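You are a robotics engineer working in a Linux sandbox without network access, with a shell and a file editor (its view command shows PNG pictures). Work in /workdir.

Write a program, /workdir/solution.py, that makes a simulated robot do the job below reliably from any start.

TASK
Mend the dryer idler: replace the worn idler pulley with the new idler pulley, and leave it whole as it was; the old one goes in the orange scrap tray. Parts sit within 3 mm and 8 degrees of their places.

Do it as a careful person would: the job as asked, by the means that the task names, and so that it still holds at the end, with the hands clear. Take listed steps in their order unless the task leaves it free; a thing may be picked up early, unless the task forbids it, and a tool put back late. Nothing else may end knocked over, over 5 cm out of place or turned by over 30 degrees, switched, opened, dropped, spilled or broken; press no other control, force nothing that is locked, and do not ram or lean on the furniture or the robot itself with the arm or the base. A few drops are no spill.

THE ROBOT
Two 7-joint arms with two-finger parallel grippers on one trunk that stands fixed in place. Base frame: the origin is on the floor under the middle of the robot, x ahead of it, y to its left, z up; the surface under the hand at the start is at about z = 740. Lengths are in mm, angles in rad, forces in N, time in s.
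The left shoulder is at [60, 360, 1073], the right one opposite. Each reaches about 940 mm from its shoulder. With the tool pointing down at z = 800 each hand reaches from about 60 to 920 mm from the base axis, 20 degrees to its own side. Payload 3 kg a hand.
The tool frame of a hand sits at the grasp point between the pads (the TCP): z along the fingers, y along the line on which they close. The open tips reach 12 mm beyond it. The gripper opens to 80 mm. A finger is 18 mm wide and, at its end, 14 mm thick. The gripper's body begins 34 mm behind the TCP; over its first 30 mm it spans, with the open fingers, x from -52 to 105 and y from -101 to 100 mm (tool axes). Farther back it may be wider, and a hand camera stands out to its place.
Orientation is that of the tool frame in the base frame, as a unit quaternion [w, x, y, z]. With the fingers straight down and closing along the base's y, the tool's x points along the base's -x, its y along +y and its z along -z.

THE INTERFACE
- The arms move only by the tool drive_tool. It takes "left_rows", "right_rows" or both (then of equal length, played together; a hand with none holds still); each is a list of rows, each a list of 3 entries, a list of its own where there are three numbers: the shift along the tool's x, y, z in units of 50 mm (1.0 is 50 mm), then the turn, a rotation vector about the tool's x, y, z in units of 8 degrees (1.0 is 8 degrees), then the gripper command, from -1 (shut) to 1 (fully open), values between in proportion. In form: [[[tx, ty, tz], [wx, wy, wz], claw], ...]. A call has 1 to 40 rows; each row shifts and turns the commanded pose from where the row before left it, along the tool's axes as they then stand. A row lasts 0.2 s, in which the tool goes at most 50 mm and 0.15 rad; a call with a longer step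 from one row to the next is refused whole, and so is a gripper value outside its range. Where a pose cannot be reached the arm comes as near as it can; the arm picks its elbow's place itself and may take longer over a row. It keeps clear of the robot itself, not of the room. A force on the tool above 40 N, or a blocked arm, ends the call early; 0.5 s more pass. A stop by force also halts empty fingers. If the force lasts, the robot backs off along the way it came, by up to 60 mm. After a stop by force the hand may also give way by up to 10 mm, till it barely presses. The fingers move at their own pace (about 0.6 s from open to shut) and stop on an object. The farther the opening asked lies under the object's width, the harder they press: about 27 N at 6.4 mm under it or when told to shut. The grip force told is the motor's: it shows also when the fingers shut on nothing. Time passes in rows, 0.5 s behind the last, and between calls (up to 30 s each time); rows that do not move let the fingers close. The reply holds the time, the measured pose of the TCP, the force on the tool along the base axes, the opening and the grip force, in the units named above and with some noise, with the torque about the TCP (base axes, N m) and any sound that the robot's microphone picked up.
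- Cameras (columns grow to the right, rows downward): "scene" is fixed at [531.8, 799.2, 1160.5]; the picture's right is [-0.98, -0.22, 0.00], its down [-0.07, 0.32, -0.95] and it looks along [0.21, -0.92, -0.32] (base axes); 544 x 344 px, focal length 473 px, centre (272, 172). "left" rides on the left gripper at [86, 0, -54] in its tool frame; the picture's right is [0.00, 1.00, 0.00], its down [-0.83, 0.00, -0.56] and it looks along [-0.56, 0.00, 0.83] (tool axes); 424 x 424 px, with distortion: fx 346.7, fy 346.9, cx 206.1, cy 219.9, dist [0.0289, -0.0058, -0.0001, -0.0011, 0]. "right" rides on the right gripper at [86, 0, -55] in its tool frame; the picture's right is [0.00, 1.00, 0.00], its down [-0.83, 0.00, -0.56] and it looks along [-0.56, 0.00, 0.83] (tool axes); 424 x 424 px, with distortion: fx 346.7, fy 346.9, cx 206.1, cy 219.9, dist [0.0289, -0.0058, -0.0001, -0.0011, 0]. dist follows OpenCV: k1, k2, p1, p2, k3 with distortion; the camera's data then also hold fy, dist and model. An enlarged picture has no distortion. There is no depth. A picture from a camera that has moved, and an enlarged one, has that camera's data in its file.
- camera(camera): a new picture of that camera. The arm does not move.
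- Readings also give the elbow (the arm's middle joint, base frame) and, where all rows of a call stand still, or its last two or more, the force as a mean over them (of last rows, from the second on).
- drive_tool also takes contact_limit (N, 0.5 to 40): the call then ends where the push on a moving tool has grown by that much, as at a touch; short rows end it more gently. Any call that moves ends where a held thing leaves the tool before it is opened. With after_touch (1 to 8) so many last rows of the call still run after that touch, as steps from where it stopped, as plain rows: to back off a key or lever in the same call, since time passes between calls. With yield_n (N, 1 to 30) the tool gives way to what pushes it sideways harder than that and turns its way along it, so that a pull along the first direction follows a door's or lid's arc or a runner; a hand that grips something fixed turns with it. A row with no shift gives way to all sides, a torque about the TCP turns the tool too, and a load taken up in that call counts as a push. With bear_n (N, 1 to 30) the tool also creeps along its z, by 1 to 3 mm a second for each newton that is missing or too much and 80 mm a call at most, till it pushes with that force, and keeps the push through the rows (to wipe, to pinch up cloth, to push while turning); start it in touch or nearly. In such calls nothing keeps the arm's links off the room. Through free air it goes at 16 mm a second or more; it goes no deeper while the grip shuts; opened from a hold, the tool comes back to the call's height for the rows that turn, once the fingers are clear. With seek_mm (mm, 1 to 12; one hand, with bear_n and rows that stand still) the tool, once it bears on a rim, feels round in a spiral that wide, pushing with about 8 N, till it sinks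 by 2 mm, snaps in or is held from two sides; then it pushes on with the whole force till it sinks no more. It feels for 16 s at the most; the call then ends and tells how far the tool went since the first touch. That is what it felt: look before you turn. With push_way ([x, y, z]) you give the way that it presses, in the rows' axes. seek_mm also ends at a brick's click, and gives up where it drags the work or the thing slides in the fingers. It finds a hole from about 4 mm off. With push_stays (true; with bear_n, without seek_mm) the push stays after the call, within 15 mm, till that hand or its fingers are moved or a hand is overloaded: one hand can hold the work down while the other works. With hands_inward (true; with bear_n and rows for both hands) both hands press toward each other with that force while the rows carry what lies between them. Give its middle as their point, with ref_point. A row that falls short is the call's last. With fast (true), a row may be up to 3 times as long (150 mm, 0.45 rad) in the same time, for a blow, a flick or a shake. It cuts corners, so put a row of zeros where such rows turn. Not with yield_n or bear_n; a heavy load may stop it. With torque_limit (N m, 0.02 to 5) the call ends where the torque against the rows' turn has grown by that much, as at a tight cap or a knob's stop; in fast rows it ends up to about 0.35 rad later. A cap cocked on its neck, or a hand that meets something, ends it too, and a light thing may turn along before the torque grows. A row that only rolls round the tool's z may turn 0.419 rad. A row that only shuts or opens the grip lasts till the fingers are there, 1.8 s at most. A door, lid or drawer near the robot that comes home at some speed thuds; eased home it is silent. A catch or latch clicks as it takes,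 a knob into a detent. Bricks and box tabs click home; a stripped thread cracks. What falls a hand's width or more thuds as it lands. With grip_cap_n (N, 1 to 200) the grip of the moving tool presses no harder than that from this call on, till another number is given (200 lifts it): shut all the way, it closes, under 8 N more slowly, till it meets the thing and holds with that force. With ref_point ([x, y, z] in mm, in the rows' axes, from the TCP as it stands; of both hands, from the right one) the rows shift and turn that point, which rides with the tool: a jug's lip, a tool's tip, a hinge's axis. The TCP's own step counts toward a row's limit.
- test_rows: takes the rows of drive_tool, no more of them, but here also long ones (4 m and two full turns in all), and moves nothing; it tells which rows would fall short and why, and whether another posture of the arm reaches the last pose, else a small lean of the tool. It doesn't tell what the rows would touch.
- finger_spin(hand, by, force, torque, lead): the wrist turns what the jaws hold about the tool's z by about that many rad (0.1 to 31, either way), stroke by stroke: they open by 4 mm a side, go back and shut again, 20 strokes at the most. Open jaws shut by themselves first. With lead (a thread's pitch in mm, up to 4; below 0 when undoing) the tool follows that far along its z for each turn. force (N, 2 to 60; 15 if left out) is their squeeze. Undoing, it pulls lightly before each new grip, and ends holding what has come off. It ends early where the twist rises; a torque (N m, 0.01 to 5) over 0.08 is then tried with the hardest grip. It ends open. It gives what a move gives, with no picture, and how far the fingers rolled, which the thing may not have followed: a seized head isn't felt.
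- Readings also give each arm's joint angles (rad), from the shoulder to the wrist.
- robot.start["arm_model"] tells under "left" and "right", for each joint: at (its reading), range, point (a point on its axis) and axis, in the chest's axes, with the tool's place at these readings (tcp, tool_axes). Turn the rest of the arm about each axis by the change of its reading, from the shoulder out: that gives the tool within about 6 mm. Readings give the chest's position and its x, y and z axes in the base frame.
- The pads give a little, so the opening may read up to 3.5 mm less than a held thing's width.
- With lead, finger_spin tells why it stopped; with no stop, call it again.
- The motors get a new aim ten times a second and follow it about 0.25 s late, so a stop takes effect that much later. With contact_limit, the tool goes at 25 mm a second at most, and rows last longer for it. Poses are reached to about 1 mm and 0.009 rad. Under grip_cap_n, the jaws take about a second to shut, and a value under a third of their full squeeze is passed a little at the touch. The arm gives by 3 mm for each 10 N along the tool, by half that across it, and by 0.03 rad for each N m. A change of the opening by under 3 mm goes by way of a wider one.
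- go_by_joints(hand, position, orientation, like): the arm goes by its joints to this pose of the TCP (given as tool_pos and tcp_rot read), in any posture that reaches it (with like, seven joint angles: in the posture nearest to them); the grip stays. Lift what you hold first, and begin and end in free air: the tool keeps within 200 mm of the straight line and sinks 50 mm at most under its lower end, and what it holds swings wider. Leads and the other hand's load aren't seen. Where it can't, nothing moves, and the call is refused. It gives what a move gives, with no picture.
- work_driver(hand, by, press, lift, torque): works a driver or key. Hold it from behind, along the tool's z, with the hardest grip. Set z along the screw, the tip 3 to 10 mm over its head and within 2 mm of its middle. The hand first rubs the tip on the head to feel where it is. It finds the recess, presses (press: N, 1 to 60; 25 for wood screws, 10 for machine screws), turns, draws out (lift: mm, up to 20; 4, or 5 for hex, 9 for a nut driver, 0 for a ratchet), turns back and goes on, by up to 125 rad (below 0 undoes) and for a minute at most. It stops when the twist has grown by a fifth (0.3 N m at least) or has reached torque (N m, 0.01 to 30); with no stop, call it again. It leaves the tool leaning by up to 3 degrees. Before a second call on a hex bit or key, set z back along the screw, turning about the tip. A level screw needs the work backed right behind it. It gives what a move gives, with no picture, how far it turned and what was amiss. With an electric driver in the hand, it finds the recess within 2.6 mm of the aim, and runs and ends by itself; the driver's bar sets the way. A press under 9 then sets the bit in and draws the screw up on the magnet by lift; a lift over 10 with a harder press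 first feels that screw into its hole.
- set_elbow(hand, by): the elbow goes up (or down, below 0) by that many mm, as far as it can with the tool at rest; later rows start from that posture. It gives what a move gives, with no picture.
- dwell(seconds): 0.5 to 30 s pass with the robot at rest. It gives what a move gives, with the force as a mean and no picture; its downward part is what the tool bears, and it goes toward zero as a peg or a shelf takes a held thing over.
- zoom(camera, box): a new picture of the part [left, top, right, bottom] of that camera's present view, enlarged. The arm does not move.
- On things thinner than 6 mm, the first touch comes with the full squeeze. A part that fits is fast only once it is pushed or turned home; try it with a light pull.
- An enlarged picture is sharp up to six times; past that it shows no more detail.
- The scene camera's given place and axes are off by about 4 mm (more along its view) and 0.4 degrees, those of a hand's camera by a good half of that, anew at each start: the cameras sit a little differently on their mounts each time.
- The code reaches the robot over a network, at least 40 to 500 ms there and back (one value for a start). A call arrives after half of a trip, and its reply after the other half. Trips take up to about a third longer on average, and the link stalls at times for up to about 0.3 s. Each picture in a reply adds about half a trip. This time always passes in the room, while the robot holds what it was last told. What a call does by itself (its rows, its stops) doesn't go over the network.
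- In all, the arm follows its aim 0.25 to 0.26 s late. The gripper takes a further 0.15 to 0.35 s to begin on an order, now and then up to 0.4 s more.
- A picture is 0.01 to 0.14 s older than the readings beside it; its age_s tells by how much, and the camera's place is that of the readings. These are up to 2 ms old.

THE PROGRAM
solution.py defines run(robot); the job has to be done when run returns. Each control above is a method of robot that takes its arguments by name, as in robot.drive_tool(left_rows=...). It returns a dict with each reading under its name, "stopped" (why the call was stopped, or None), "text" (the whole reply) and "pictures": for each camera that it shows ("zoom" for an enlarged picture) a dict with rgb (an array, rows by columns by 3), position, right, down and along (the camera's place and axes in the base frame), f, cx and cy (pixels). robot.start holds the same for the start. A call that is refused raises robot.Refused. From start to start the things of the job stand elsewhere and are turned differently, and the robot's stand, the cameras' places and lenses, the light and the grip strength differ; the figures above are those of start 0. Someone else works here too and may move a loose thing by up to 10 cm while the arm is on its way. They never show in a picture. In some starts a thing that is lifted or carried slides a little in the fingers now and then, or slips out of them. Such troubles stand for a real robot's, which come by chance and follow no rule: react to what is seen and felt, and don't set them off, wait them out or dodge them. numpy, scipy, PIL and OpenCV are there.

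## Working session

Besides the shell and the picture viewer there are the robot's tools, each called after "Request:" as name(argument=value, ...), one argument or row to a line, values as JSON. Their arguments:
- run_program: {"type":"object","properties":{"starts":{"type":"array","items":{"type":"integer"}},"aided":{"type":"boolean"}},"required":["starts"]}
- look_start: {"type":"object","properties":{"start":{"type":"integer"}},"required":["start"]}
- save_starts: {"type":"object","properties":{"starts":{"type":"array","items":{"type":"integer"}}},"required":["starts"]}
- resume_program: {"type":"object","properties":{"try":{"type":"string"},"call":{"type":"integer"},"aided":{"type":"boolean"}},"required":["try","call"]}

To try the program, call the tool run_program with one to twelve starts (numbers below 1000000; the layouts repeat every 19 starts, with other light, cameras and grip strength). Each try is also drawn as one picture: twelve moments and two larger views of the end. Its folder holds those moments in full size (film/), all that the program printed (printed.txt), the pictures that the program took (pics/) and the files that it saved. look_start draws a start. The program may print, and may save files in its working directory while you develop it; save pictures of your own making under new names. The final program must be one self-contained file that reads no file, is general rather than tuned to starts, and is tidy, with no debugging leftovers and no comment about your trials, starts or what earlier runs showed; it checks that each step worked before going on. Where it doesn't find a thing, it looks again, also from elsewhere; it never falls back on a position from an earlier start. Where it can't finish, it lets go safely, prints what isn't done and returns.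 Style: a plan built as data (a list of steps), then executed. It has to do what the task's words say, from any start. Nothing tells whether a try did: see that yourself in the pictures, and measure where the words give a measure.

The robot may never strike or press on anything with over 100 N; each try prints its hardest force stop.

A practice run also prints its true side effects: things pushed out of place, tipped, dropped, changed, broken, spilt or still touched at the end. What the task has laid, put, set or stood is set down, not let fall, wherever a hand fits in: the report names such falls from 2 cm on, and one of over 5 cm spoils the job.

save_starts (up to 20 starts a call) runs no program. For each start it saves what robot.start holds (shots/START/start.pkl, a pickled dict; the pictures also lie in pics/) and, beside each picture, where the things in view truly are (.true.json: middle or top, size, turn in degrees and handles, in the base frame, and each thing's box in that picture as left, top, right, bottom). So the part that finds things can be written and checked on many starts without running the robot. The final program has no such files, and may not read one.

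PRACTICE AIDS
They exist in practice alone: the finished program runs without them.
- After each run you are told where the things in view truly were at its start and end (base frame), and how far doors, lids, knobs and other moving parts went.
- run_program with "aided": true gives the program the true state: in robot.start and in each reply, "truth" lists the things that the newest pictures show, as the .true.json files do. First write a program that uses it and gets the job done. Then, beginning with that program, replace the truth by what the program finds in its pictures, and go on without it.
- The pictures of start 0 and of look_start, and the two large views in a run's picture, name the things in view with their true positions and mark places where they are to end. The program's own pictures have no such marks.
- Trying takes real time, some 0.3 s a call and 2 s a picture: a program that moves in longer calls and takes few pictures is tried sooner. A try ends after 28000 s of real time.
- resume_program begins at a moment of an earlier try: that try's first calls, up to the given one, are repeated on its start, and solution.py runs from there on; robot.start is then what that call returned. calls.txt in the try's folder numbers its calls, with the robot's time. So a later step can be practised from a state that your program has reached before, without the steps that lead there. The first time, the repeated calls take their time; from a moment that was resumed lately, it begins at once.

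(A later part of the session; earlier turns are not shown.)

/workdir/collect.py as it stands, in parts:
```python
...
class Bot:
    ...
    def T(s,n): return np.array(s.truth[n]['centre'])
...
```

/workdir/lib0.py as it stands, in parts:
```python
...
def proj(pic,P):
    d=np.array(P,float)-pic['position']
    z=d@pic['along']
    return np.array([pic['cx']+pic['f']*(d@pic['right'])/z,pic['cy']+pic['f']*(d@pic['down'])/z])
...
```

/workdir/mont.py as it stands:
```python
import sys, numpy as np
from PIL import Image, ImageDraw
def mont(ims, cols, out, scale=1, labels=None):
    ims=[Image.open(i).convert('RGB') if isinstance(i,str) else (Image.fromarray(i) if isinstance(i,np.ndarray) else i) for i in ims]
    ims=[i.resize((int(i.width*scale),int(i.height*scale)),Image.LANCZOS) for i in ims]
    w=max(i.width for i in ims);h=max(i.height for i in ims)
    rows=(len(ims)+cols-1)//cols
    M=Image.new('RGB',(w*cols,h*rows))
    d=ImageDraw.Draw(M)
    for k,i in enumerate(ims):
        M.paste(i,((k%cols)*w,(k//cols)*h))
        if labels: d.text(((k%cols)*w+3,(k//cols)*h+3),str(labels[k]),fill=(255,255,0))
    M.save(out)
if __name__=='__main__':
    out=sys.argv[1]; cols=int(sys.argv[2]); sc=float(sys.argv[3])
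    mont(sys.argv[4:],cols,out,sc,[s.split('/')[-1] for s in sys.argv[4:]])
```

Request:
run_program(
  starts=[1,2,7,11],
  aided=true,
)

```text
start 1: the program ran to its end; ended at 91 s after 81 calls; force stops 0; side effects: none; picture: runs/005_start1/film.png
truly, at the start (base frame, mm): new idler pulley middle [718.0, -161.0, 763.0], turned -164.0 degrees; red retainer cap middle [710.0, 5.0, 804.0], turned -90.0 degrees; worn idler pulley middle [710.0, 5.0, 784.0], turned -90.0 degrees; scrap tray top [710.0, 218.0, 756.0], turned -90.0 degrees; orange scrap tray middle [710.0, 218.0, 767.0], turned -90.0 degrees; idler arm middle [710.0, 40.0, 778.0], turned -90.0 degrees; idler job board middle [700.0, 40.0, 746.0], turned -90.0 degrees
truly, at the end (base frame, mm): new idler pulley middle [710.0, 5.0, 784.0], turned -163.0 degrees; red retainer cap middle [710.0, 5.0, 804.0], turned -90.0 degrees; worn idler pulley middle [707.0, 218.0, 767.0], turned -61.0 degrees; scrap tray top [710.0, 218.0, 756.0], turned -90.0 degrees; idler arm middle [710.0, 40.0, 778.0], turned -90.0 degrees; idler job board middle [700.0, 40.0, 746.0], turned -90.0 degrees; orange scrap tray middle [710.0, 218.0, 767.0], turned -90.0 degrees; idler leaflet middle [960.0, 125.0, 873.0], turned -92.0 degrees
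gap 66.2 0.0  
58.9 r [695.9   4.6 871.2] err [-4.5 -0.4  1.6] [-2.  8.  0.] w649 F [0.8, 0.1, 0.0] gap 80.0 0.1  
60.8 r [ 690.1 -151.1  873.5] err [-5.  -3.3  0.1] [ 1.  4. -2.] w582 F [0.4, 0.9, -1.0] gap 80.0 0.0  
63.0 r [ 710.2 -163.3  838.6] err [-4.  -0.9 -1.7] [-1.  4.  1.] w596 F [-0.2, -0.9, -0.8] gap 80.0 0.0  
64.5 r [ 713.8 -161.4  831.1] err [-4.2 -0.4 -1.9] [2. 4. 2.] w600 F [0.1, -0.7, -0.6] gap 80.0 0.0  
66.1 r [ 713.2 -162.6  771.6] err [-4.8 -1.6  0.6] [2. 4. 0.] w607 F [0.0, -0.1, 0.2] gap 80.0 0.0  
68.1 r [ 713.  -162.5  771.3] err [-5.  -1.5  0.3] [2. 4. 0.] w607 F [-0.3, 0.0, 0.5] gap 55.3 36.6  
69.7 r [ 712.7 -161.7  832. ] err [-5.3 -0.7  0. ] [2. 6. 0.] w600 F [-0.3, 0.2, -1.6] gap 55.3 37.2  
71.6 r [707.5   5.1 827.6] err [-2.5  0.1 -2.4] [0. 4. 0.] w658 F [-0.3, -0.7, 0.1] gap 55.3 37.1  
off [ 4.5  0.9 -8.6] 1
72.6 r [702.9   4.1 827.9] err [-2.6  0.  -1.7] [2. 4. 0.] w654 F [1.3, 0.2, -1.0] gap 55.3 36.6  
74.5 r [704.    4.7 821.4] err [-1.5  0.6 34.8] [ 6. -8.  0.] w658 F [1.5, 1.1, -0.8] gap 55.3 37.2 stopped in row 6 (right hand): the force on the tool changed by as much as was asked; the commanded pose now lies on the row's line, as far along as the tool got 
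76.0 r [703.9   4.7 821.5] err [-0.1  0.   0.1] [0. 0. 0.] w652 F [0.2, -0.7, 1.1] gap 79.9 0.0  
76.8 r [709.9   3.6 853.5] err [-0.1 -1.4 -0.5] [ 0. -2.  0.] w658 F [-0.5, 0.4, -0.2] gap 79.9 0.0  
78.2 r [611.3 -55.7 835.4] err [ 0.3  0.3 -1.9] [ 4. -8.  0.] w542 F [1.2, 0.0, -0.8] gap 79.9 0.0  
80.1 r [615.8 -55.4 766.5] err [0.8 0.6 0.5] [0. 0. 0.] w554 F [0.6, -0.5, 0.9] gap 48.0 0.0  
81.3 r [615.6 -55.3 766.3] err [0.6 0.7 0.3] [0. 0. 0.] w554 F [-0.2, -0.5, 0.7] gap 25.2 37.3  
83.0 r [614.8 -55.4 828.4] err [-0.2  0.6 -1.6] [0. 0. 0.] w546 F [0.4, 0.0, -0.7] gap 25.2 37.2  
84.4 r [710.1   6.6 828.8] err [0.1 1.6 2.8] [0. 0. 0.] w659 F [-0.9, 0.3, 0.8] gap 25.2 36.9  
off [-1.1 -0.6 -5.8] 0
85.5 r [710.7   6.1 823. ] err [-0.4  0.5  1.2] [0. 0. 0.] w660 F [0.6, -0.2, -0.4] gap 25.2 37.2  
87.8 r [710.4   5.1 809.2] err [-0.7 -0.5 11.4] [2. 0. 0.] w662 F [-3.3, -4.2, 2.0] gap 25.2 37.2 stopped in row 8 (right hand): the force on the tool changed by as much as was asked; the commanded pose now lies on the row's line, as far along as the tool got ['heard: snap']
89.7 r [710.5   5.1 809.2] err [0.1 0.  0. ] [ 0. -2. -0.] w660 F [-1.6, 0.7, 0.6] gap 48.2 0.1  
91.2 r [710.8   6.4 874.6] err [0.8 1.4 0.6] [-2.  0.  0.] w658 F [0.6, 0.2, 0.3] gap 80.0 0.1

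start 2: the program ran to its end; ended at 103 s after 81 calls; force stops 0; side effects: none; picture: runs/005_start2/film.png
truly, at the start (base frame, mm): new idler pulley middle [656.0, -263.0, 763.0], turned 70.0 degrees; red retainer cap middle [760.0, -95.0, 804.0], turned -90.0 degrees; worn idler pulley middle [760.0, -95.0, 784.0], turned -90.0 degrees; scrap tray top [760.0, 118.0, 756.0], turned -90.0 degrees; orange scrap tray middle [760.0, 118.0, 767.0], turned -90.0 degrees; idler arm middle [760.0, -60.0, 778.0], turned -90.0 degrees; idler job board middle [750.0, -60.0, 746.0], turned -90.0 degrees
truly, at the end (base frame, mm): new idler pulley middle [760.0, -94.0, 784.0], turned 70.0 degrees; red retainer cap middle [760.0, -95.0, 804.0], turned -84.0 degrees; worn idler pulley middle [760.0, 117.0, 767.0], turned -57.0 degrees; scrap tray top [760.0, 118.0, 756.0], turned -90.0 degrees; idler arm middle [760.0, -60.0, 778.0], turned -90.0 degrees; idler job board middle [750.0, -60.0, 746.0], turned -90.0 degrees; orange scrap tray middle [760.0, 118.0, 767.0], turned -90.0 degrees; idler leaflet middle [1015.0, 23.0, 873.0], turned -91.0 degrees
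 -94.7 870.4] err [1.9 0.3 0.8] [-2.  2.  0.] w651 F [0.8, -0.5, 1.1] gap 80.2 0.1  
64.2 r [ 632.9 -249.3  872.1] err [-0.2  0.4 -1.3] [ 3. -5. -5.] w496 F [-0.2, -0.4, 0.2] gap 80.2 0.1  
66.7 r [ 651.7 -263.4  840.1] err [-0.5  1.  -0.2] [-2.  2.  3.] w513 F [0.7, 0.0, 0.3] gap 80.2 0.1  
68.3 r [ 654.4 -262.3  832.9] err [-1.6  0.7 -0.1] [ 2.  2. -4.] w517 F [0.2, 0.1, 0.2] gap 80.2 0.1  
70.0 r [ 655.8 -262.8  771.7] err [-0.2  0.2  0.7] [2. 2. 0.] w525 F [0.4, -0.9, 0.3] gap 80.2 0.1  
72.1 r [ 655.8 -262.8  771.9] err [-0.2  0.2  0.9] [2. 2. 0.] w525 F [0.1, 1.2, 0.3] gap 54.8 43.0  
73.8 r [ 655.9 -261.9  832.6] err [-0.1  1.1  0.6] [2. 2. 0.] w517 F [0.0, 0.6, 0.6] gap 54.8 42.6  
75.8 r [761.7 -92.8 830.3] err [1.7 2.2 0.3] [0. 2. 0.] w661 F [-0.3, -0.4, -0.7] gap 54.8 43.1  
off [ 0.3 -0.2 -9.3] 0
77.0 r [761.  -93.5 830.3] err [1.3 1.3 0. ] [2. 2. 0.] w661 F [-0.5, -0.4, -0.5] gap 54.8 43.4  
80.8 r [759.6 -94.1 793.1] err [-0.1  0.7  5.8] [0. 2. 0.] w665 F [0.5, -1.6, 0.2] gap 54.8 43.0 stopped in row 15 (right hand): the force on the tool changed by as much as was asked; the commanded pose now lies on the row's line, as far along as the tool got 
82.5 r [759.4 -93.3 793.2] err [-0.2  0.8  0.1] [ 2.  0. -0.] w665 F [0.1, 0.2, -0.3] gap 80.0 0.2  
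83.5 r [760.3 -96.1 853.8] err [ 0.3 -1.1 -0.2] [ 2. -2.  0.] w661 F [-0.1, 0.7, -0.7] gap 80.0 0.1  
85.9 r [ 757.2 -205.   838. ] err [1.2 1.  0.7] [ 2. -2.  0.] w625 F [0.5, -0.1, -0.2] gap 80.0 0.1  
88.9 r [ 713.5 -230.6  766.8] err [0.5 1.4 0.8] [ 2. -2.  0.] w586 F [-0.4, -1.0, -0.3] gap 47.9 0.1  
90.7 r [ 712.4 -231.   766.6] err [-0.6  1.   0.6] [ 2. -2.  0.] w586 F [-0.3, 0.3, 0.3] gap 25.1 42.5  
92.4 r [ 711.6 -230.9  829.1] err [-1.4  1.1 -0.9] [ 2. -2.  0.] w579 F [0.5, -0.1, -1.4] gap 25.1 42.9  
95.1 r [760.2 -95.2 825.9] err [ 0.2 -0.2 -0.1] [ 2. -2.  0.] w662 F [1.1, 0.0, 0.7] gap 25.1 43.4  
off [-0.2  0.2 -5.9] 0
97.0 r [760.2 -94.8 821.9] err [0.  0.4 0. ] [ 2. -2.  0.] w662 F [0.3, -0.6, 0.0] gap 25.1 42.8  
99.5 r [759.6 -94.7 809.4] err [-0.6  0.5 11.5] [ 4. -4. -2.] w664 F [-0.4, -0.6, 0.5] gap 25.1 43.0 stopped in row 8 (right hand): the force on the tool changed by as much as was asked; the commanded pose now lies on the row's line, as far along as the tool got ['heard: snap']
101.1 r [759.3 -94.7 809. ] err [-0.3  0.  -0.4] [0. 0. 0.] w662 F [0.3, -0.3, -0.6] gap 47.9 0.0  
102.2 r [760.2 -96.  874.5] err [ 0.2 -1.   0.5] [2. 0. 8.] w661 F [0.5, -0.1, -0.3] gap 80.1 0.0

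start 7: the program ran to its end; ended at 123 s after 81 calls; force stops 0; side effects: none; picture: runs/005_start7/film.png
truly, at the start (base frame, mm): new idler pulley middle [696.0, -165.0, 762.0], turned 11.0 degrees; red retainer cap middle [710.0, 55.0, 804.0], turned -90.0 degrees; worn idler pulley middle [710.0, 55.0, 784.0], turned -90.0 degrees; scrap tray top [710.0, 268.0, 756.0], turned -90.0 degrees; orange scrap tray middle [710.0, 268.0, 767.0], turned -90.0 degrees; idler arm middle [710.0, 90.0, 778.0], turned -90.0 degrees; idler job board middle [700.0, 90.0, 746.0], turned -90.0 degrees
truly, at the end (base frame, mm): new idler pulley middle [771.0, 66.0, 773.0], turned -82.0 degrees; red retainer cap middle [714.0, 54.0, 807.0], turned -94.0 degrees; worn idler pulley middle [711.0, 266.0, 767.0], turned -65.0 degrees; scrap tray top [710.0, 268.0, 756.0], turned -90.0 degrees; idler arm middle [709.0, 89.0, 778.0], turned -90.0 degrees; idler job board middle [700.0, 90.0, 746.0], turned -90.0 degrees; orange scrap tray middle [710.0, 268.0, 767.0], turned -90.0 degrees; idler leaflet middle [949.0, 166.0, 873.0], turned -92.0 degrees
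] gap 66.5 0.1  
70.4 l [476.9 380.4 978.4] err [-3.1  0.4 -1.6] [-2. -4. -2.] w351 F [0.0, -0.4, 0.7] gap 66.5 0.0  
74.5 r [701.7  55.2 868.2] err [ 1.3  0.2 -1.4] [-2.  0. -2.] w675 F [0.8, -0.1, -0.8] gap 79.9 0.1  
78.0 r [ 676.1 -153.6  869.6] err [ 3.  -1.8 -2.8] [-1. -2. -0.] w559 F [0.6, -0.5, 0.3] gap 79.9 0.1  
81.7 r [ 692.4 -168.   837.4] err [ 0.2 -1.6 -1.9] [-6. -1.  1.] w574 F [0.0, -0.3, 0.6] gap 79.9 0.0  
85.2 r [ 698.  -166.5  831.3] err [ 2.  -1.5 -0.7] [-4. -1.  0.] w578 F [0.2, 0.1, -0.1] gap 79.9 0.0  
87.1 r [ 698.1 -167.7  768.3] err [ 2.1 -2.7 -1.7] [-1. -1. -3.] w585 F [-0.6, 0.6, -0.5] gap 79.9 0.0  
90.0 r [ 698.  -167.8  768.4] err [ 2.  -2.8 -1.6] [-1. -1. -3.] w585 F [0.1, 0.4, -0.1] gap 54.5 25.0  
91.9 r [ 696.8 -165.5  829.1] err [ 0.8 -0.5 -2.9] [-1.  1. -3.] w578 F [-0.5, -0.6, -1.0] gap 54.5 25.3  
96.1 r [709.4  54.8 826.9] err [-0.6 -0.2 -3.1] [ 0. -2.  2.] w684 F [-1.9, -2.1, 4.6] gap 54.5 25.9  
off [ 2.6  0.2 -6.9] 25
97.8 r [708.1  55.9 826.3] err [ 0.7  1.1 -1.6] [ 0. -4.  0.] w682 F [-0.7, -1.2, 4.2] gap 54.5 24.5  
99.5 r [708.   55.8 826.2] err [ 0.6  1.  41.3] [-2. -2.  4.] w686 F [-0.4, -0.2, -0.1] gap 54.5 25.3 stopped in row 4 (right hand): the force on the tool changed by as much as was asked; the commanded pose now lies on the row's line, as far along as the tool got 
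101.6 r [708.9  54.6 825.3] err [ 0.9 -1.2 -0.9] [2. 0. 0.] w683 F [0.0, 0.0, 0.0] gap 80.2 0.0  
102.8 r [712.2  53.2 853.6] err [ 2.2 -1.8 -0.4] [ 0.  0. -6.] w683 F [0.5, -0.4, -1.0] gap 80.2 0.1  
104.9 r [702.8 -55.3 837.7] err [-2.2 -0.3  0.4] [ 2. -2. -4.] w626 F [-0.5, 0.0, 0.3] gap 80.2 0.1  
107.3 r [709.5 -58.9 765.5] err [ 0.5 -3.9 -0.5] [ 0.  0. -6.] w637 F [-0.6, 0.2, 0.7] gap 47.7 0.1  
109.3 r [709.6 -58.9 765.8] err [ 0.6 -3.9 -0.2] [ 0. -2. -6.] w637 F [0.4, -0.2, -0.1] gap 25.4 24.5  
111.2 r [708.3 -58.5 828.8] err [-0.7 -3.5 -1.2] [ 0. -2. -6.] w630 F [0.1, -0.3, 0.0] gap 25.4 24.8  
113.3 r [710.9  53.  826.5] err [ 0.9 -2.   0.5] [-2. -2. -6.] w684 F [0.0, -1.4, 1.1] gap 25.4 24.9  
off [-1.9  1.  -4.5] 0
115.1 r [712.9  52.4 821.8] err [ 1.  -1.6  1.3] [ 0. -2. -6.] w686 F [0.1, 0.3, -0.4] gap 25.4 25.2  
117.6 r [714.5  54.4 807.9] err [ 2.6  0.4 11.4] [  8. -10.  -4.] w688 F [-4.1, 0.3, 18.9] gap 25.4 25.3  
120.5 r [714.7  54.3 808.7] err [ 2.8  0.3 12.2] [  8. -10.  -4.] w688 F [0.0, 0.4, 0.3] gap 48.1 0.1  
122.3 r [709.7  52.2 873.8] err [-0.3 -2.8 -0.2] [ 4.  0. -4.] w683 F [-0.4, -0.6, -0.3] gap 80.0 0.0

start 11: the program ran to its end; ended at 88 s after 75 calls; force stops 0; side effects: none; picture: runs/005_start11/film.png
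truly, at the start (base frame, mm): new idler pulley middle [662.0, -134.0, 763.0], turned 10.0 degrees; red retainer cap middle [760.0, 5.0, 804.0], turned -90.0 degrees; worn idler pulley middle [760.0, 5.0, 784.0], turned -90.0 degrees; scrap tray top [760.0, 218.0, 756.0], turned -90.0 degrees; orange scrap tray middle [760.0, 218.0, 767.0], turned -90.0 degrees; idler arm middle [760.0, 40.0, 778.0], turned -90.0 degrees; idler job board middle [750.0, 40.0, 746.0], turned -90.0 degrees
truly, at the end (base frame, mm): new idler pulley middle [760.0, 6.0, 784.0], turned 10.0 degrees; red retainer cap middle [706.0, -76.0, 760.0], turned -91.0 degrees; worn idler pulley middle [759.0, 219.0, 767.0], turned -63.0 degrees; scrap tray top [760.0, 218.0, 756.0], turned -90.0 degrees; idler arm middle [760.0, 40.0, 778.0], turned -90.0 degrees; idler job board middle [750.0, 40.0, 746.0], turned -90.0 degrees; orange scrap tray middle [760.0, 218.0, 767.0], turned -90.0 degrees; idler leaflet middle [1023.0, 128.0, 873.0], turned -89.0 degrees
left hand): the force on the tool changed by as much as was asked; the commanded pose now lies on the row's line, as far along as the tool got 
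51.9 l [761.2 218.6 775. ] err [0. 0. 0.] [0. 0. 0.] w635 F [-0.5, -0.5, -0.4] gap 66.5 0.1  
53.1 l [759.7 216.3 858.9] err [-0.3 -1.7 -1.1] [-2. -2.  4.] w626 F [-0.1, -0.5, -0.7] gap 66.5 0.1  
54.1 l [722.  216.9 892.7] err [-0.2 -1.1 -1.2] [-2. -6.  4.] w590 F [-0.3, 0.6, -0.9] gap 66.5 0.0  
56.5 l [479.1 378.1 979.5] err [-0.9 -1.9 -0.5] [-4. -6.  4.] w351 F [0.3, -0.2, 0.5] gap 66.5 0.0  
60.2 r [749.3   3.6 870.2] err [-1.1 -1.4  0.6] [0. 2. 2.] w693 F [-0.6, 0.2, -0.1] gap 80.0 0.2  
62.7 r [ 638.1 -120.5  873.7] err [-1.   0.2  0.3] [ 4. -1.  6.] w539 F [-0.2, 0.2, -0.1] gap 80.0 0.1  
64.9 r [ 657.  -135.3  839. ] err [-1.2  0.1 -1.3] [3. 5. 3.] w552 F [1.2, 0.5, 0.7] gap 80.0 0.0  
66.2 r [ 660.8 -133.9  832.4] err [-1.2  0.1 -0.6] [6. 4. 2.] w556 F [-0.9, 0.5, -0.8] gap 80.0 0.1  
67.8 r [ 659.9 -133.3  770.2] err [-2.1  0.7 -0.8] [ 0. -2.  6.] w563 F [-0.3, -0.4, -0.1] gap 80.0 0.0  
69.7 r [ 659.8 -133.5  770.2] err [-2.2  0.5 -0.8] [ 0. -2.  4.] w563 F [0.1, 0.2, 0.7] gap 55.5 25.3  
71.3 r [ 660.8 -134.2  831.4] err [-1.2 -0.2 -0.6] [2. 0. 4.] w556 F [-0.1, -0.2, -1.2] gap 55.5 24.5  
73.0 r [759.1   6.9 829.1] err [-0.9  1.9 -0.9] [0. 0. 6.] w702 F [-0.7, -0.3, -0.8] gap 55.5 24.9  
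off [ 1.9  0.1 -8.1] 0
74.0 r [757.5   6.7 828.9] err [-0.6  1.8 -0.2] [ 2. -2.  4.] w701 F [-1.2, 0.1, -0.6] gap 55.5 24.7  
77.9 r [757.4   5.7 791.2] err [-0.7  0.8  5.1] [ 0. -2.  4.] w704 F [-0.1, -0.9, 1.0] gap 55.5 25.1 stopped in row 15 (right hand): the force on the tool changed by as much as was asked; the commanded pose now lies on the row's line, as far along as the tool got 
79.2 r [757.4   5.7 791.1] err [ 0.   0.  -0.1] [0. 0. 0.] w703 F [-0.2, 0.0, 0.7] gap 80.1 0.1  
80.3 r [759.3   4.7 852.4] err [-0.7 -0.3 -1.6] [ 0.  2. -6.] w702 F [0.0, -0.5, 0.3] gap 80.1 0.1  
81.6 r [ 753.5 -105.8  837.3] err [-2.5 -0.8  0. ] [ 4.  0. -4.] w654 F [-0.7, -0.7, 0.0] gap 80.1 0.0  
83.4 r [ 758.3 -105.3  765. ] err [-1.7 -0.3 -1. ] [ 0.  2. -4.] w665 F [0.2, -0.1, 1.0] gap 48.0 0.1  
84.6 r [ 758.4 -105.5  765.1] err [-1.6 -0.5 -0.9] [ 0.  2. -6.] w665 F [-0.5, -0.3, 0.6] gap 0.2 17.6  
86.2 r [ 759.5 -104.9  828.5] err [-0.5  0.1 -1.5] [ 0.  2. -6.] w658 F [-1.4, -0.6, 0.5] gap 0.2 17.3  
87.5 r [761.4   3.6 825.1] err [ 1.4 -1.4 -0.9] [-4.  2. -6.] w703 F [0.4, 0.0, 0.0] gap 0.2 17.2  
off [-55.4 -79.6 -65.1] 0
```

```bash
cd /workdir; for s in 1; do sed 's/ F \[[^]]*\]//; s/stopped in row.*/STOP/' runs/005_start$s/printed.txt | cut -c1-100 | head -36; done; ls -la runs/005_start1; python3 -c "
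from mont import *
import pickle
D=pickle.load(open('runs/005_start7/data.pkl','rb'))
mont([d['pic']['rgb'] for d in D],7,'v/a.png',0.6,[d['tag'] for d in D])"
```

```text
1.4 l [ 479.2  379.4 1018.4] err [-0.8 -0.6 -1.6] [-2. -4.  0.] w366 gap 79.8 0.2  
3.4 r [ 581.   -53.5 1016.5] err [ 1.   1.5 -3.5] [-4.  0.  0.] w537 gap 80.0 0.0  
5.3 r [701.1  10.9 888.4] err [-0.6  1.  -1.2] [-4.  1. -3.] w653 gap 80.0 0.0  
9.2 r [707.5  -4.3 889.4] err [-0.7  0.2 -0.2] [-1.  2.  5.] w652 gap 80.0 0.1  
11.8 r [675.9 -14.1 880.1] err [-0.7 -0.3 -1. ] [ 3. -1. -2.] w554 gap 80.0 0.0  
13.6 r [718.8   3.7 862. ] err [-1.3 -1.3  1.4] [ 0. -2. -2.] w666 gap 80.0 0.1  
15.2 r [710.6   4.4 809.7] err [ 0.6 -0.6 -0.3] [ 0. -4.  0.] w660 gap 48.1 0.1  
17.2 r [710.1   5.  809.1] err [ 0.1  0.  -0.9] [ 0. -4.  0.] w660 gap 25.2 37.7  
18.9 r [709.6   4.1 832.6] err [-0.4 -0.9 -1.4] [ 0. -4.  2.] w658 gap 25.2 36.9  ['heard: pop']
20.3 r [613.6 -56.7 830.4] err [-1.4 -1.7 -1.6] [ 2. -6.  0.] w546 gap 25.2 37.0  
21.5 r [613.3 -57.  773. ] err [-1.7 -2.  -1. ] [ 0. -6.  2.] w553 gap 25.2 36.9  
23.3 r [615.  -56.3 765.9] err [ 0.  -1.3  5.9] [ 0. -4.  2.] w555 gap 25.2 37.4 STOP
24.5 r [615.1 -56.4 765.8] err [ 0.1 -0.1 -0.1] [0. 0. 0.] w553 gap 48.3 0.0  
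26.1 r [615.5 -53.9 832.3] err [0.5 1.1 0.3] [2. 4. 2.] w546 gap 80.0 0.0  
28.7 r [ 516.7 -381.7  949.3] err [-3.3 -1.7 -0.7] [4. 2. 2.] w382 gap 80.0 0.0  
30.8 l [651.2 217.2 927.6] err [ 1.5 -0.8  0.6] [2. 4. 2.] w522 gap 79.8 0.0  
33.6 l [705.4  15.4 869.3] err [-1.1  1.4 -0.3] [2. 6. 1.] w645 gap 79.8 0.0  
36.6 l [699.9   3.  869.3] err [-0.7 -0.1 -0.3] [-0.  4.  4.] w645 gap 79.8 0.0  
38.7 l [706.3   7.4 860.2] err [-0.2  0.5 -1.1] [-2.  0. -1.] w649 gap 79.8 0.2  
39.8 l [710.5   5.5 843.2] err [ 0.5  0.5 -0.8] [-2.  0.  1.] w653 gap 79.8 0.1  
41.2 l [712.4   5.3 791.6] err [ 2.4  0.3 -0.4] [-2.  0.  3.] w657 gap 79.8 0.1  
43.1 l [711.5   4.5 791.2] err [ 1.5 -0.5 -0.8] [-2.  0.  1.] w657 gap 55.0 37.3  
45.2 l [709.4   5.9 830.2] err [-0.6  0.9 -1.8] [-2.  0.  1.] w654 gap 55.0 37.3  
47.2 l [707.5 219.4 833.1] err [-2.5  1.4  1.1] [ 0. -2. -2.] w578 gap 55.0 36.6  
48.6 l [707.  218.  784.5] err [-3.   0.  -0.5] [ 2. -2. -2.] w583 gap 55.0 37.2  
50.3 l [708.6 218.2 774.4] err [-1.4  0.2  6.4] [ 2. -2. -2.] w586 gap 55.0 36.8 STOP
51.5 l [708.6 218.2 774.4] err [0. 0. 0.] [0. 0. 0.] w583 gap 66.2 0.1  
52.8 l [709.6 220.3 859.6] err [-0.4  2.3 -0.4] [ 2.  0. -2.] w577 gap 66.2 0.0  
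53.8 l [671.2 220.  894. ] err [-1.   2.   0.1] [ 2. -4. -2.] w541 gap 66.2 0.1  
56.1 l [479.  377.1 979.2] err [-1.  -2.9 -0.8] [-4.  2.  6.] w351 gap 66.2 0.0  
58.9 r [695.9   4.6 871.2] err [-4.5 -0.4  1.6] [-2.  8.  0.] w649 gap 80.0 0.1  
60.8 r [ 690.1 -151.1  873.5] err [-5.  -3.3  0.1] [ 1.  4. -2.] w582 gap 80.0 0.0  
63.0 r [ 710.2 -163.3  838.6] err [-4.  -0.9 -1.7] [-1.  4.  1.] w596 gap 80.0 0.0  
64.5 r [ 713.8 -161.4  831.1] err [-4.2 -0.4 -1.9] [2. 4. 2.] w600 gap 80.0 0.0  
66.1 r [ 713.2 -162.6  771.6] err [-4.8 -1.6  0.6] [2. 4. 0.] w607 gap 80.0 0.0  
68.1 r [ 713.  -162.5  771.3] err [-5.  -1.5  0.3] [2. 4. 0.] w607 gap 55.3 36.6  
total 17364
drwxr-xr-x 4 agent agent     4096 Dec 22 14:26 .
drwxr-xr-x 9 agent agent     4096 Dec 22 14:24 ..
-rw-r--r-- 1 agent agent     1565 Jan  1  1970 calls.txt
-rw-r--r-- 1 agent agent 16234087 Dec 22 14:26 data.pkl
drwxr-xr-x 2 agent agent     4096 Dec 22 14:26 film
-rw-r--r-- 1 agent agent  1504568 Jan  1  1970 film.png
drwxr-xr-x 2 agent agent     4096 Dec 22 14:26 pics
-rw-r--r-- 1 agent agent     5853 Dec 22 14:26 printed.txt
-rw-r--r-- 1 agent agent     5323 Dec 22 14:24 solution.py
```

View /workdir/v/a.png

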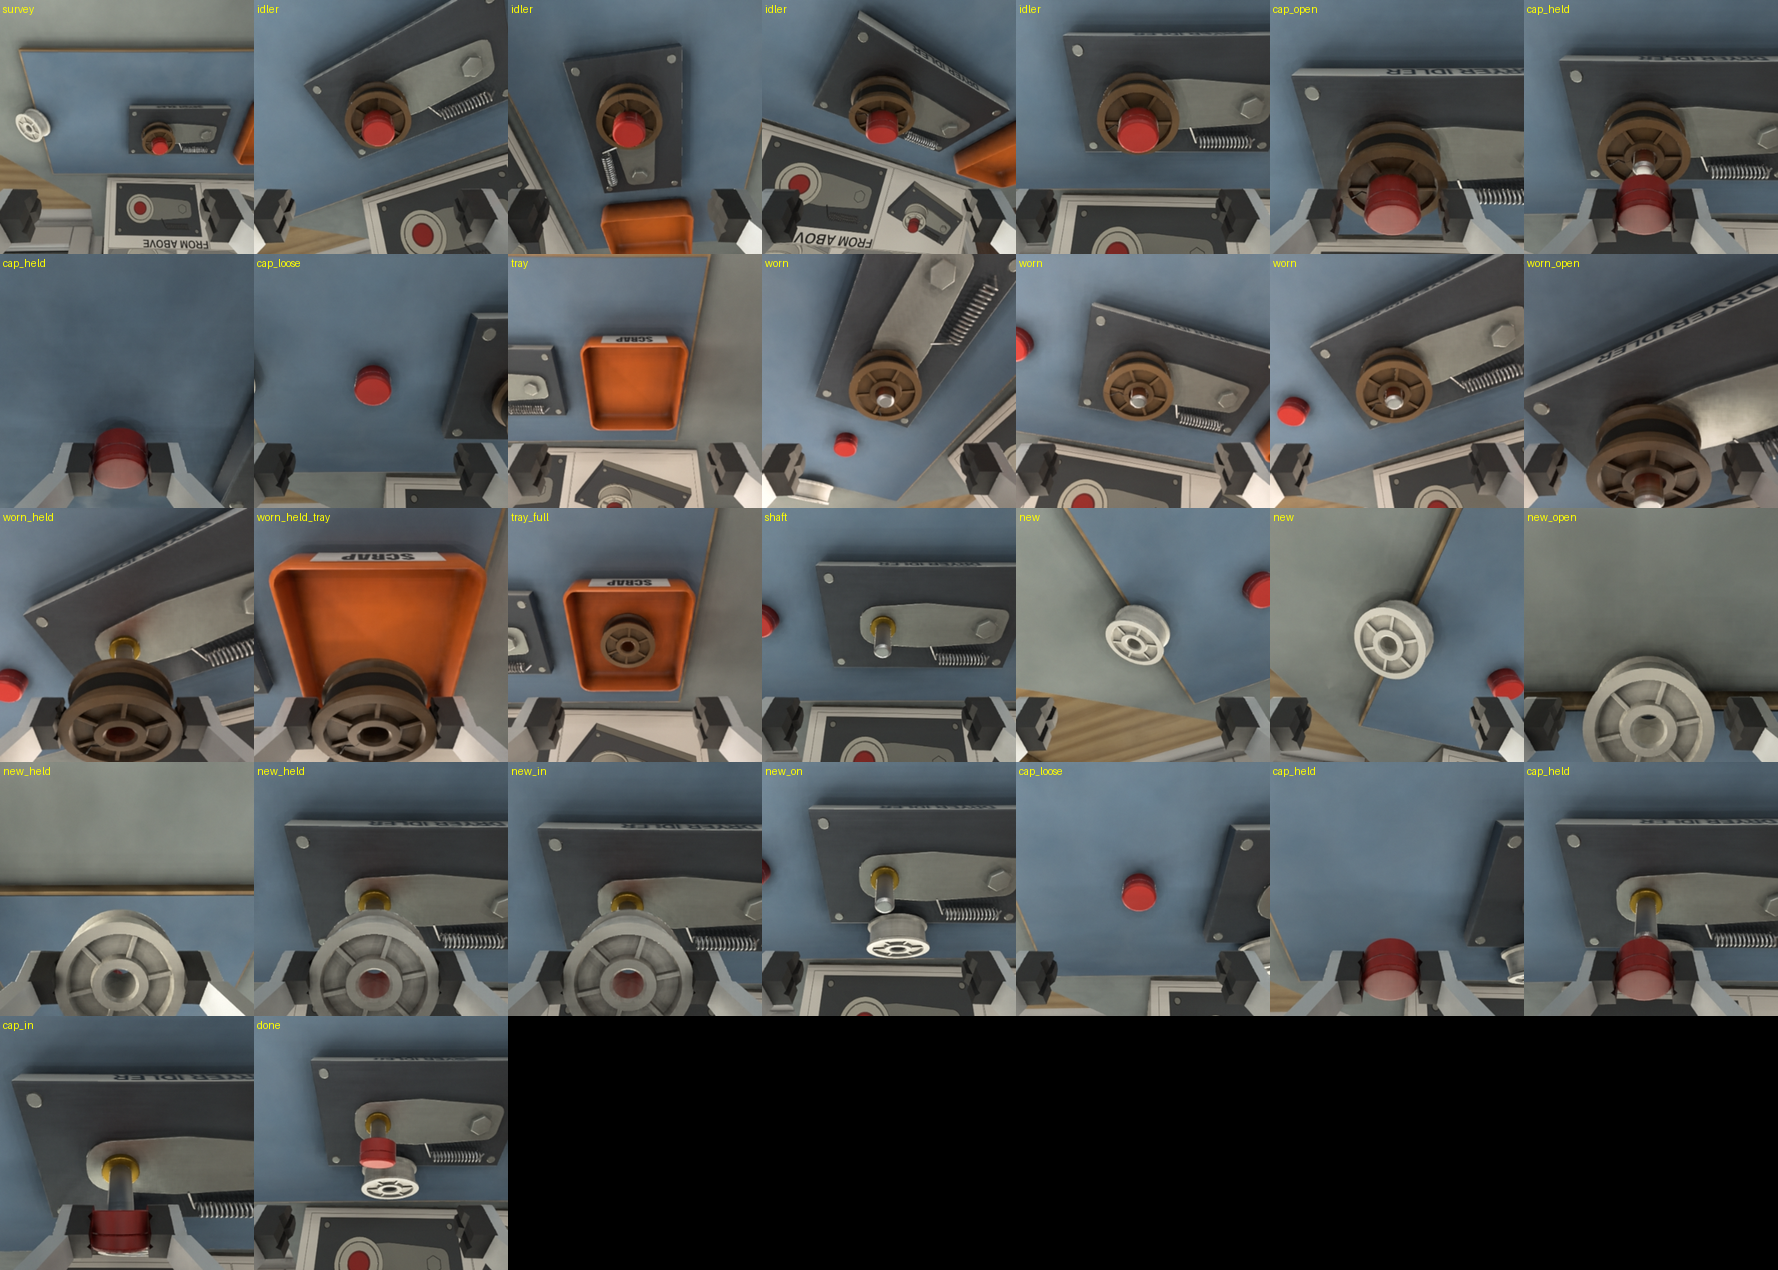

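```bash
cd /workdir; mkdir -p src; cat > src/a_geometry.py <<'E'
from dataclasses import dataclass, field, replace

import cv2
import numpy as np
from scipy.optimize import least_squares
from scipy.spatial.transform import Rotation

UP = np.array([0.0, 0.0, 1.0])


# ---------------------------------------------------------------- geometry

def unit(v):
    return v / np.maximum(np.linalg.norm(v, axis=-1, keepdims=True), 1e-9)


def turn(rotvec):
    return Rotation.from_rotvec(rotvec).as_matrix()


def rotvec_of(matrix):
    return Rotation.from_matrix(matrix).as_rotvec()


def level(degrees):
    """The horizontal unit vector with this heading."""
    return np.array([np.cos(np.radians(degrees)), np.sin(np.radians(degrees)), 0.0])


def heading_of(v):
    return np.degrees(np.arctan2(v[1], v[0]))


def angle_between(a, b):
    return np.degrees(np.arccos(np.clip(a @ b, -1.0, 1.0)))


def swing(a, b):
    """The least rotation that takes the unit vector a to b."""
    return turn(unit(np.cross(a, b)) * np.radians(angle_between(a, b)))


def across(axis):
    """Two unit vectors square to the axis and to each other."""
    u = unit(np.cross(axis, np.eye(3)[np.argmin(np.abs(axis))]))
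    return u, np.cross(axis, u)


def flat_distance(a, b):
    return np.linalg.norm((a - b)[..., :2], axis=-1)


def tool_axes(heading, lean=0.0):
    """Fingers down, then leaning out along the heading; the camera is behind them."""
    down = np.diag([-1.0, 1.0, -1.0])
    return turn(UP * np.radians(heading)) @ turn([0.0, -np.radians(lean), 0.0]) @ down
E
cat > src/b_vision.py <<'E'


# ---------------------------------------------------------------- the parts

@dataclass(frozen=True)
class Shape:
    """A turned part: solids are (radius, low, high), rings are edges (radius, height)."""
    solids: tuple
    rings: tuple

    def under(self, other, height):
        return Shape(self.solids + tuple((r, a + height, b + height) for r, a, b in other.solids),
                     self.rings + tuple((r, h + height) for r, h in other.rings))


PULLEY = Shape(((28, 9, 11), (25, -9, 9), (28, -11, -9)),
               ((28, 11), (23, 11), (12, 11), (8, 11), (28, -11)))
CAP = Shape(((13, -8, 7), (12, 7, 8)), ((13, -8), (12, 8)))
# Heights on the shaft count from the middle of a seated pulley.
SHAFT = Shape(((6, -11, 19.5), (10, -13, -11)), ((10, -11), (4.5, 21), (6, -11)))
SHAFT_END = Shape(((6, 11, 19.5),), ())
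SHAFT_TIP = 21.0
CAP_SEAT = 20.0


@dataclass
class Pose:
    centre: np.ndarray
    axis: np.ndarray = field(default_factory=UP.copy)
    match: float = 0.0


def outline(shape, pose, eye, spacing=2.5):
    """The points of the part's edges that the eye sees, with their tangents."""
    u, v = across(pose.axis)
    frame = np.array([u, v, pose.axis])
    eye = frame @ (eye - pose.centre)
    points, tangents = [], []
    for r, h in shape.rings:
        a = np.linspace(0, 2 * np.pi, max(16, int(2 * np.pi * r / spacing)), endpoint=False)
        points.append(np.c_[r * np.cos(a), r * np.sin(a), np.full_like(a, h)])
        tangents.append(np.c_[-np.sin(a), np.cos(a), np.zeros_like(a)])
    away = np.hypot(eye[0], eye[1])
    for r, low, high in shape.solids:
        if high - low > 5 and away > r:
            h = np.arange(low + 1, high - 0.5, spacing)
            for a in np.arctan2(eye[1], eye[0]) + np.arccos(r / away) * np.array([-1, 1]):
                points.append(np.c_[np.tile([r * np.cos(a), r * np.sin(a)], (len(h), 1)), h])
                tangents.append(np.tile(UP, (len(h), 1)))
    points, tangents = np.vstack(points), np.vstack(tangents)
    ray = unit(eye - points)
    seen = np.ones(len(points), bool)
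    for r, low, high in shape.solids:
        ends = (np.array([[low + 0.1], [high - 0.1]]) - points[:, 2]) / (ray[:, 2] + 1e-9)
        nearest = -np.sum(points[:, :2] * ray[:, :2], 1) / (np.sum(ray[:, :2] ** 2, 1) + 1e-9)
        first, last = np.maximum(ends.min(0), 0), ends.max(0)
        at = points + np.clip(nearest, first, np.maximum(first, last))[:, None] * ray
        seen &= (last <= first) | (np.hypot(at[:, 0], at[:, 1]) > r - 0.1)
    return pose.centre + points[seen] @ frame, tangents[seen] @ frame


# ---------------------------------------------------------------- pictures

EDGE_WAYS = 8


def sample(image, pixels):
    grid = np.asarray(pixels, np.float32).reshape(1, -1, 2)
    values = cv2.remap(image, grid, None, cv2.INTER_LINEAR, borderMode=cv2.BORDER_REPLICATE)
    return values.reshape(np.shape(pixels)[:-1] + image.shape[2:])


class View:
    """A hand camera's picture; mount is the shift and turn that correct its given place."""

    def __init__(self, picture, tool, gap, mount):
        self.rgb = cv2.GaussianBlur(np.asarray(picture["rgb"], np.float32), (0, 0), 0.7)
        self.tone = np.log(self.rgb + 20)
        self.focal = np.array([picture["f"], picture.get("fy", picture["f"])])
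        self.middle = np.array([picture["cx"], picture["cy"]]) - 0.5
        self.dist = np.array(picture.get("dist", np.zeros(5)), float)
        self.given = (np.array(picture["position"], float),
                      np.array([picture["right"], picture["down"], picture["along"]], float).T)
        self.tool = tool
        self.remount(mount)
        self.free = self._without_fingers(gap)
        self._edges = None

    def remount(self, mount):
        self.eye = self.given[0] + self.given[1] @ mount[:3]
        self.axes = self.given[1] @ turn(mount[3:])

    def project(self, points):
        local = (points - self.eye) @ self.axes
        x, y = np.moveaxis(local[..., :2] / np.maximum(local[..., 2:], 1.0), -1, 0)
        k1, k2, p1, p2, k3 = self.dist
        rr = np.minimum(x * x + y * y, 2.0)
        bulge = 1 + rr * (k1 + rr * (k2 + rr * k3))
        bent = np.stack([x * bulge + 2 * p1 * x * y + p2 * (rr + 2 * x * x),
                         y * bulge + 2 * p2 * x * y + p1 * (rr + 2 * y * y)], -1)
        return bent * self.focal + self.middle

    def rays(self, pixels):
        bent = (np.reshape(pixels, (-1, 1, 2)) - self.middle) / self.focal
        xy = cv2.undistortPoints(bent, np.eye(3), self.dist).reshape(-1, 2)
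        rays = unit(np.c_[xy, np.ones(len(xy))]) @ self.axes.T
        return rays.reshape(np.shape(pixels)[:-1] + (3,))

    def at_height(self, pixels, z):
        rays = self.rays(pixels)
        return self.eye + rays * (z - self.eye[2]) / np.minimum(rays[..., 2:], -0.05)

    def shows(self, pixels):
        return sample(self.free, pixels) > 0.9

    def normals(self, points, tangents):
        pixels = self.project(points)
        along = unit(self.project(points + 0.1 * tangents) - pixels)
        return pixels, np.c_[-along[:, 1], along[:, 0]]

    def _without_fingers(self, gap):
        free = np.zeros(self.rgb.shape[:2], np.float32)
        free[2:-2, 2:-2] = 1
        for side in (-1, 1):
            for profile in (((0, 11), (15, 11), (17, -8), (0, -8)),
                            ((5, -6), (18, -6), (34, -30), (20, -30))):
                corners = np.array([[x, side * (gap / 2 + y), z]
                                    for x in (-10, 10) for y, z in profile])
                pixels = self.project(self.tool[0] + corners @ self.tool[1].T)
                cv2.fillConvexPoly(free, cv2.convexHull(np.int32(pixels)), 0)
        return free

    def edges(self):
        """For each edge direction, how near each pixel is to such an edge (0 to 1)."""
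        if self._edges is None:
            gx, gy = (cv2.Sobel(self.tone, -1, *d, scale=1 / 8) for d in ((1, 0), (0, 1)))
            xx, yy, xy = (gx * gx).mean(2), (gy * gy).mean(2), (gx * gy).mean(2)
            strength, way = np.sqrt(xx + yy), np.arctan2(2 * xy, xx - yy) / 2
            grid = np.dstack(np.meshgrid(*map(np.arange, strength.shape[::-1]))).astype(np.float32)
            step = np.dstack([np.cos(way), np.sin(way)])
            ahead, behind = (cv2.remap(strength, grid + s * step, None, cv2.INTER_LINEAR)
                             for s in (1, -1))
            ridge = (strength >= np.maximum(ahead, behind)) * strength ** 2
            ridge = ridge / (ridge + 0.015 ** 2) * self.free
            maps = [ridge * np.cos(way - k * np.pi / EDGE_WAYS) ** 12 for k in range(EDGE_WAYS)]
            self._edges = np.array([cv2.GaussianBlur(cv2.dilate(np.float32(m), np.ones((3, 3))),
                                                     (0, 0), 0.8) for m in maps])
        return self._edges


def slide(view, shape, pose, reach):
    """Slides the outline over the picture, up to reach pixels; gives the best fitting pose."""
    pixels, normals = view.normals(*outline(shape, pose, view.eye, 4.0))
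    way = np.round(np.arctan2(normals[:, 1], normals[:, 0]) / np.pi * EDGE_WAYS).astype(int)
    edges = view.edges()
    height, width = view.free.shape
    total, count = np.zeros((2, 2 * reach + 1, 2 * reach + 1), np.float32)
    for (x, y), k in zip(np.round(pixels).astype(int) - reach, way % EDGE_WAYS):
        x0, y0 = max(x, 0), max(y, 0)
        x1, y1 = min(x + 2 * reach + 1, width), min(y + 2 * reach + 1, height)
        if x1 > x0 and y1 > y0:
            total[y0 - y:y1 - y, x0 - x:x1 - x] += edges[k, y0:y1, x0:x1]
            count[y0 - y:y1 - y, x0 - x:x1 - x] += view.free[y0:y1, x0:x1]
    score = total / np.maximum(count, 0.8 * len(pixels))
    row, column = np.unravel_index(np.argmax(score), score.shape)
    pixel = view.project(pose.centre) + [column - reach, row - reach]
    return pixel, float(score[row, column])


def nearest_edges(view, shape, pose, spread):
    """For each outline point: the edge pixel found beside it, the normal and a weight."""
    points, tangents = outline(shape, pose, view.eye)
    pixels, normals = view.normals(points, tangents)
    shown = view.shows(pixels)
    total = len(points)
    points, pixels, normals = points[shown], pixels[shown], normals[shown]
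    if len(points) < 12:
        return None
    steps = np.arange(-2.5 * spread - 1, 2.5 * spread + 1.01, 0.5)
    profile = sample(view.tone, pixels[:, None] + steps[:, None] * normals[:, None])
    slope = np.sqrt(np.mean((profile[:, 2:] - profile[:, :-2]) ** 2, 2))
    before, here, after = slope[:, :-2], slope[:, 1:-1], slope[:, 2:]
    offset = steps[2:-2] + 0.25 * (after - before) / np.maximum(2 * here - before - after, 1e-6)
    clear = ((here >= before) & (here > after)) * here ** 2 / (here ** 2 + 0.012 ** 2)
    best = np.argmax(clear * here ** 0.3 * np.exp(-0.5 * (steps[2:-2] / spread) ** 2), 1)
    offset, clear = (a[np.arange(len(best)), best] for a in (offset, clear))
    offset = np.where(clear > 0, offset, 0)
    match = np.sum(clear * (np.abs(offset) < 1.0)) / max(len(points), 0.6 * total)
    return points, pixels + offset[:, None] * normals, normals, clear, match


def refine(views, shape, pose, slack=(20.0, 20.0, 20.0), tilt=0.5, mount=None):
    """Fits the outline to the edges in all views.

    slack (mm) and tilt (rad) tell how far the first pose is trusted.
    A mount that is passed is fitted too, in place.
    """
    first = pose
    for spread in (3.0, 2.0, 1.5, 1.0, 1.0):
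        found = [(view, nearest_edges(view, shape, pose, spread)) for view in views]
        found = [(view, edges) for view, edges in found if edges]
        if not found:
            return replace(first, match=0.0)
        ways = np.array(across(pose.axis))

        def misfit(x):
            tip = turn(x[3:5] @ ways)
            terms = [(pose.centre + x[:3] - first.centre) / slack,
                     (tip @ pose.axis - first.axis) / tilt]
            if mount is not None:
                terms += [x[5:8] / 2.5, x[8:] / 0.004]
            for view, (points, pixels, normals, clear, _) in found:
                if mount is not None:
                    view.remount(x[5:])
                moved = (points - pose.centre) @ tip.T + pose.centre + x[:3]
                error = np.sum((view.project(moved) - pixels) * normals, 1)
                terms.append(error * clear / np.sqrt(1 + np.abs(2 * error / spread) ** 1.6))
            return np.concatenate(terms)

        x = np.zeros(5) if mount is None else np.r_[np.zeros(5), mount]
        scale = np.r_[1, 1, 1, 0.02, 0.02, 1, 1, 1, 0.005, 0.005, 0.005][:len(x)]
        x = least_squares(misfit, x, x_scale=scale, max_nfev=6).x
        if mount is not None:
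            mount[:] = x[5:]
            for view in views:
                view.remount(mount)
        pose = Pose(pose.centre + x[:3], turn(x[3:5] @ ways) @ pose.axis)
    found = [nearest_edges(view, shape, pose, 1.0) for view in views]
    return replace(pose, match=float(np.mean([edges[4] if edges else 0.0 for edges in found])))
E
cat > dev.py <<'E'
import pickle,glob,time,sys,os
from mont import mont
for f in sorted(glob.glob('/workdir/src/[a-c]_*.py')): exec(open(f).read())
np.set_printoptions(precision=2,suppress=True,linewidth=170)
def load(run): return pickle.load(open(f'/workdir/runs/{run}/data.pkl','rb'))
def mk(d,mount=np.zeros(6)): return View(d['pic'],d['pose'],d['gap'],mount)
def tru(d,n):
    t=[t for t in d['truth'] if t['name'].startswith(n) and 'centre' in t]
    return np.array(t[0]['centre']) if t else None
def draw(view,items,size=200,out=400,c=None):
    c=view.project(items[0][1].centre) if c is None else c; k=out/size
    M=np.array([[k,0,out/2-k*c[0]],[0,k,out/2-k*c[1]]])
    im=cv2.warpAffine(np.uint8(view.rgb*(0.6+0.4*view.free[...,None])),M,(out,out),flags=cv2.INTER_CUBIC)
    for sh,po in items:
        for p in view.project(outline(sh,po,view.eye)[0]):
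            q=M@[*p,1]; cv2.circle(im,(int(round(q[0]*16)),int(round(q[1]*16))),14,(0,255,0),-1,cv2.LINE_AA,4)
    return im
E
cat > t1.py <<'E'
from dev import *
ims=[]
for run in ['005_start1','005_start2','005_start7','005_start11']:
    D=load(run)
    for tag,sh,h in (('idler',PULLEY.under(CAP,20),'right'),('worn',PULLEY.under(SHAFT_END,0),'left')):
        ds=[d for d in D if d['tag']==tag]; vs=[mk(d) for d in ds]; T=tru(ds[0],'worn')
        for v in vs:
            px,sc=slide(v,sh,Pose(T),25); p=refine([v],sh,Pose(v.at_height(px,T[2])),tilt=0.001)
            print(run,tag,round(sc,2),p.centre-T,round(p.match,2))
        m=np.zeros(6); t=time.time()
        p=refine(vs,sh,Pose(T),tilt=0.001,mount=m); p=refine(vs,sh,p,tilt=0.001,mount=m)
        print('   joint',p.centre-T,round(p.match,2),m[:3],np.degrees(m[3:]),time.time()-t)
        if run[-1] in '27': ims+=[draw(v,[(sh,p)],160) for v in vs[1:3]]
mont(ims,4,'v/a.png')
E
python3 t1.py
```

```text
005_start1 idler 0.65 [ 1.64  1.16 -5.12] 0.79
005_start1 idler 0.71 [-1.19  0.8  -4.74] 0.85
005_start1 idler 0.56 [ 1.68  2.78 -5.1 ] 0.79
005_start1 idler 0.57 [ 0.79  1.62 -5.05] 0.8
   joint [ 0.25  0.14 -0.9 ] 0.82 [-1.26  1.73 -3.69] [-0.04 -0.09 -0.01] 0.32976317405700684
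005_start1 worn 0.64 [0.44 2.76 1.08] 0.77
005_start1 worn 0.71 [-1.76  1.64  1.02] 0.86
005_start1 worn 0.66 [-0.71  2.26  1.2 ] 0.82
   joint [-0.04  0.77  1.49] 0.8 [-0.81  1.19  0.57] [-0.09 -0.12 -0.02] 0.24254965782165527
005_start2 idler 0.67 [-0.95 -0.17  2.91] 0.79
005_start2 idler 0.73 [1.27 0.11 2.88] 0.81
005_start2 idler 0.66 [-0.17 -0.56  1.8 ] 0.75
005_start2 idler 0.69 [-0.25 -0.6   2.37] 0.76
   joint [-0.07  0.76 -0.36] 0.79 [ 1.31 -0.89  2.39] [0.23 0.   0.  ] 0.29679155349731445
005_start2 worn 0.7 [ 0.35 -3.04 -1.53] 0.91
005_start2 worn 0.69 [ 2.78  0.46 -0.92] 0.91
005_start2 worn 0.68 [ 2.37 -1.94 -0.91] 0.93
   joint [-0.65 -0.1   1.28] 0.91 [-0.16 -0.46 -4.15] [0.06 0.02 0.04] 0.22560906410217285
005_start7 idler 0.77 [-2.   -0.53 -0.65] 0.8
005_start7 idler 0.8 [ 1.28 -1.27 -0.6 ] 0.86
005_start7 idler 0.75 [ 0.23 -1.45 -1.38] 0.85
005_start7 idler 0.77 [-1.01 -1.4  -0.86] 0.81
   joint [-0.07  0.22 -0.27] 0.82 [1.74 0.66 0.1 ] [-0.19 -0.06  0.03] 0.3131430149078369
005_start7 worn 0.68 [-0.86 -1.58 -2.33] 0.83
005_start7 worn 0.69 [ 1.79 -1.33 -2.12] 0.84
005_start7 worn 0.69 [ 0.46 -1.88 -2.08] 0.83
   joint [ 0.37  0.21 -2.38] 0.83 [ 1.66 -0.69 -0.47] [0.1  0.07 0.02] 0.24654674530029297
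005_start11 idler 0.8 [-1.37 -1.33 -0.07] 0.86
005_start11 idler 0.79 [ 2.64  0.22 -0.5 ] 0.86
005_start11 idler 0.75 [ 1.64 -1.3  -0.89] 0.82
005_start11 idler 0.8 [ 0.59 -1.75 -0.35] 0.82
   joint [ 0.22  0.69 -1.19] 0.84 [ 2.19 -1.23  0.59] [-0.23  0.09  0.02] 0.29906702041625977
005_start11 worn 0.64 [-0.2  -1.96 -4.36] 0.9
005_start11 worn 0.66 [ 1.28 -0.1  -4.68] 0.88
005_start11 worn 0.63 [ 1.14 -1.31 -4.32] 0.89
   joint [-0.57 -0.26 -4.5 ] 0.87 [ 0.18 -1.72 -0.92] [-0.06  0.02 -0.03] 0.24713420867919922
```

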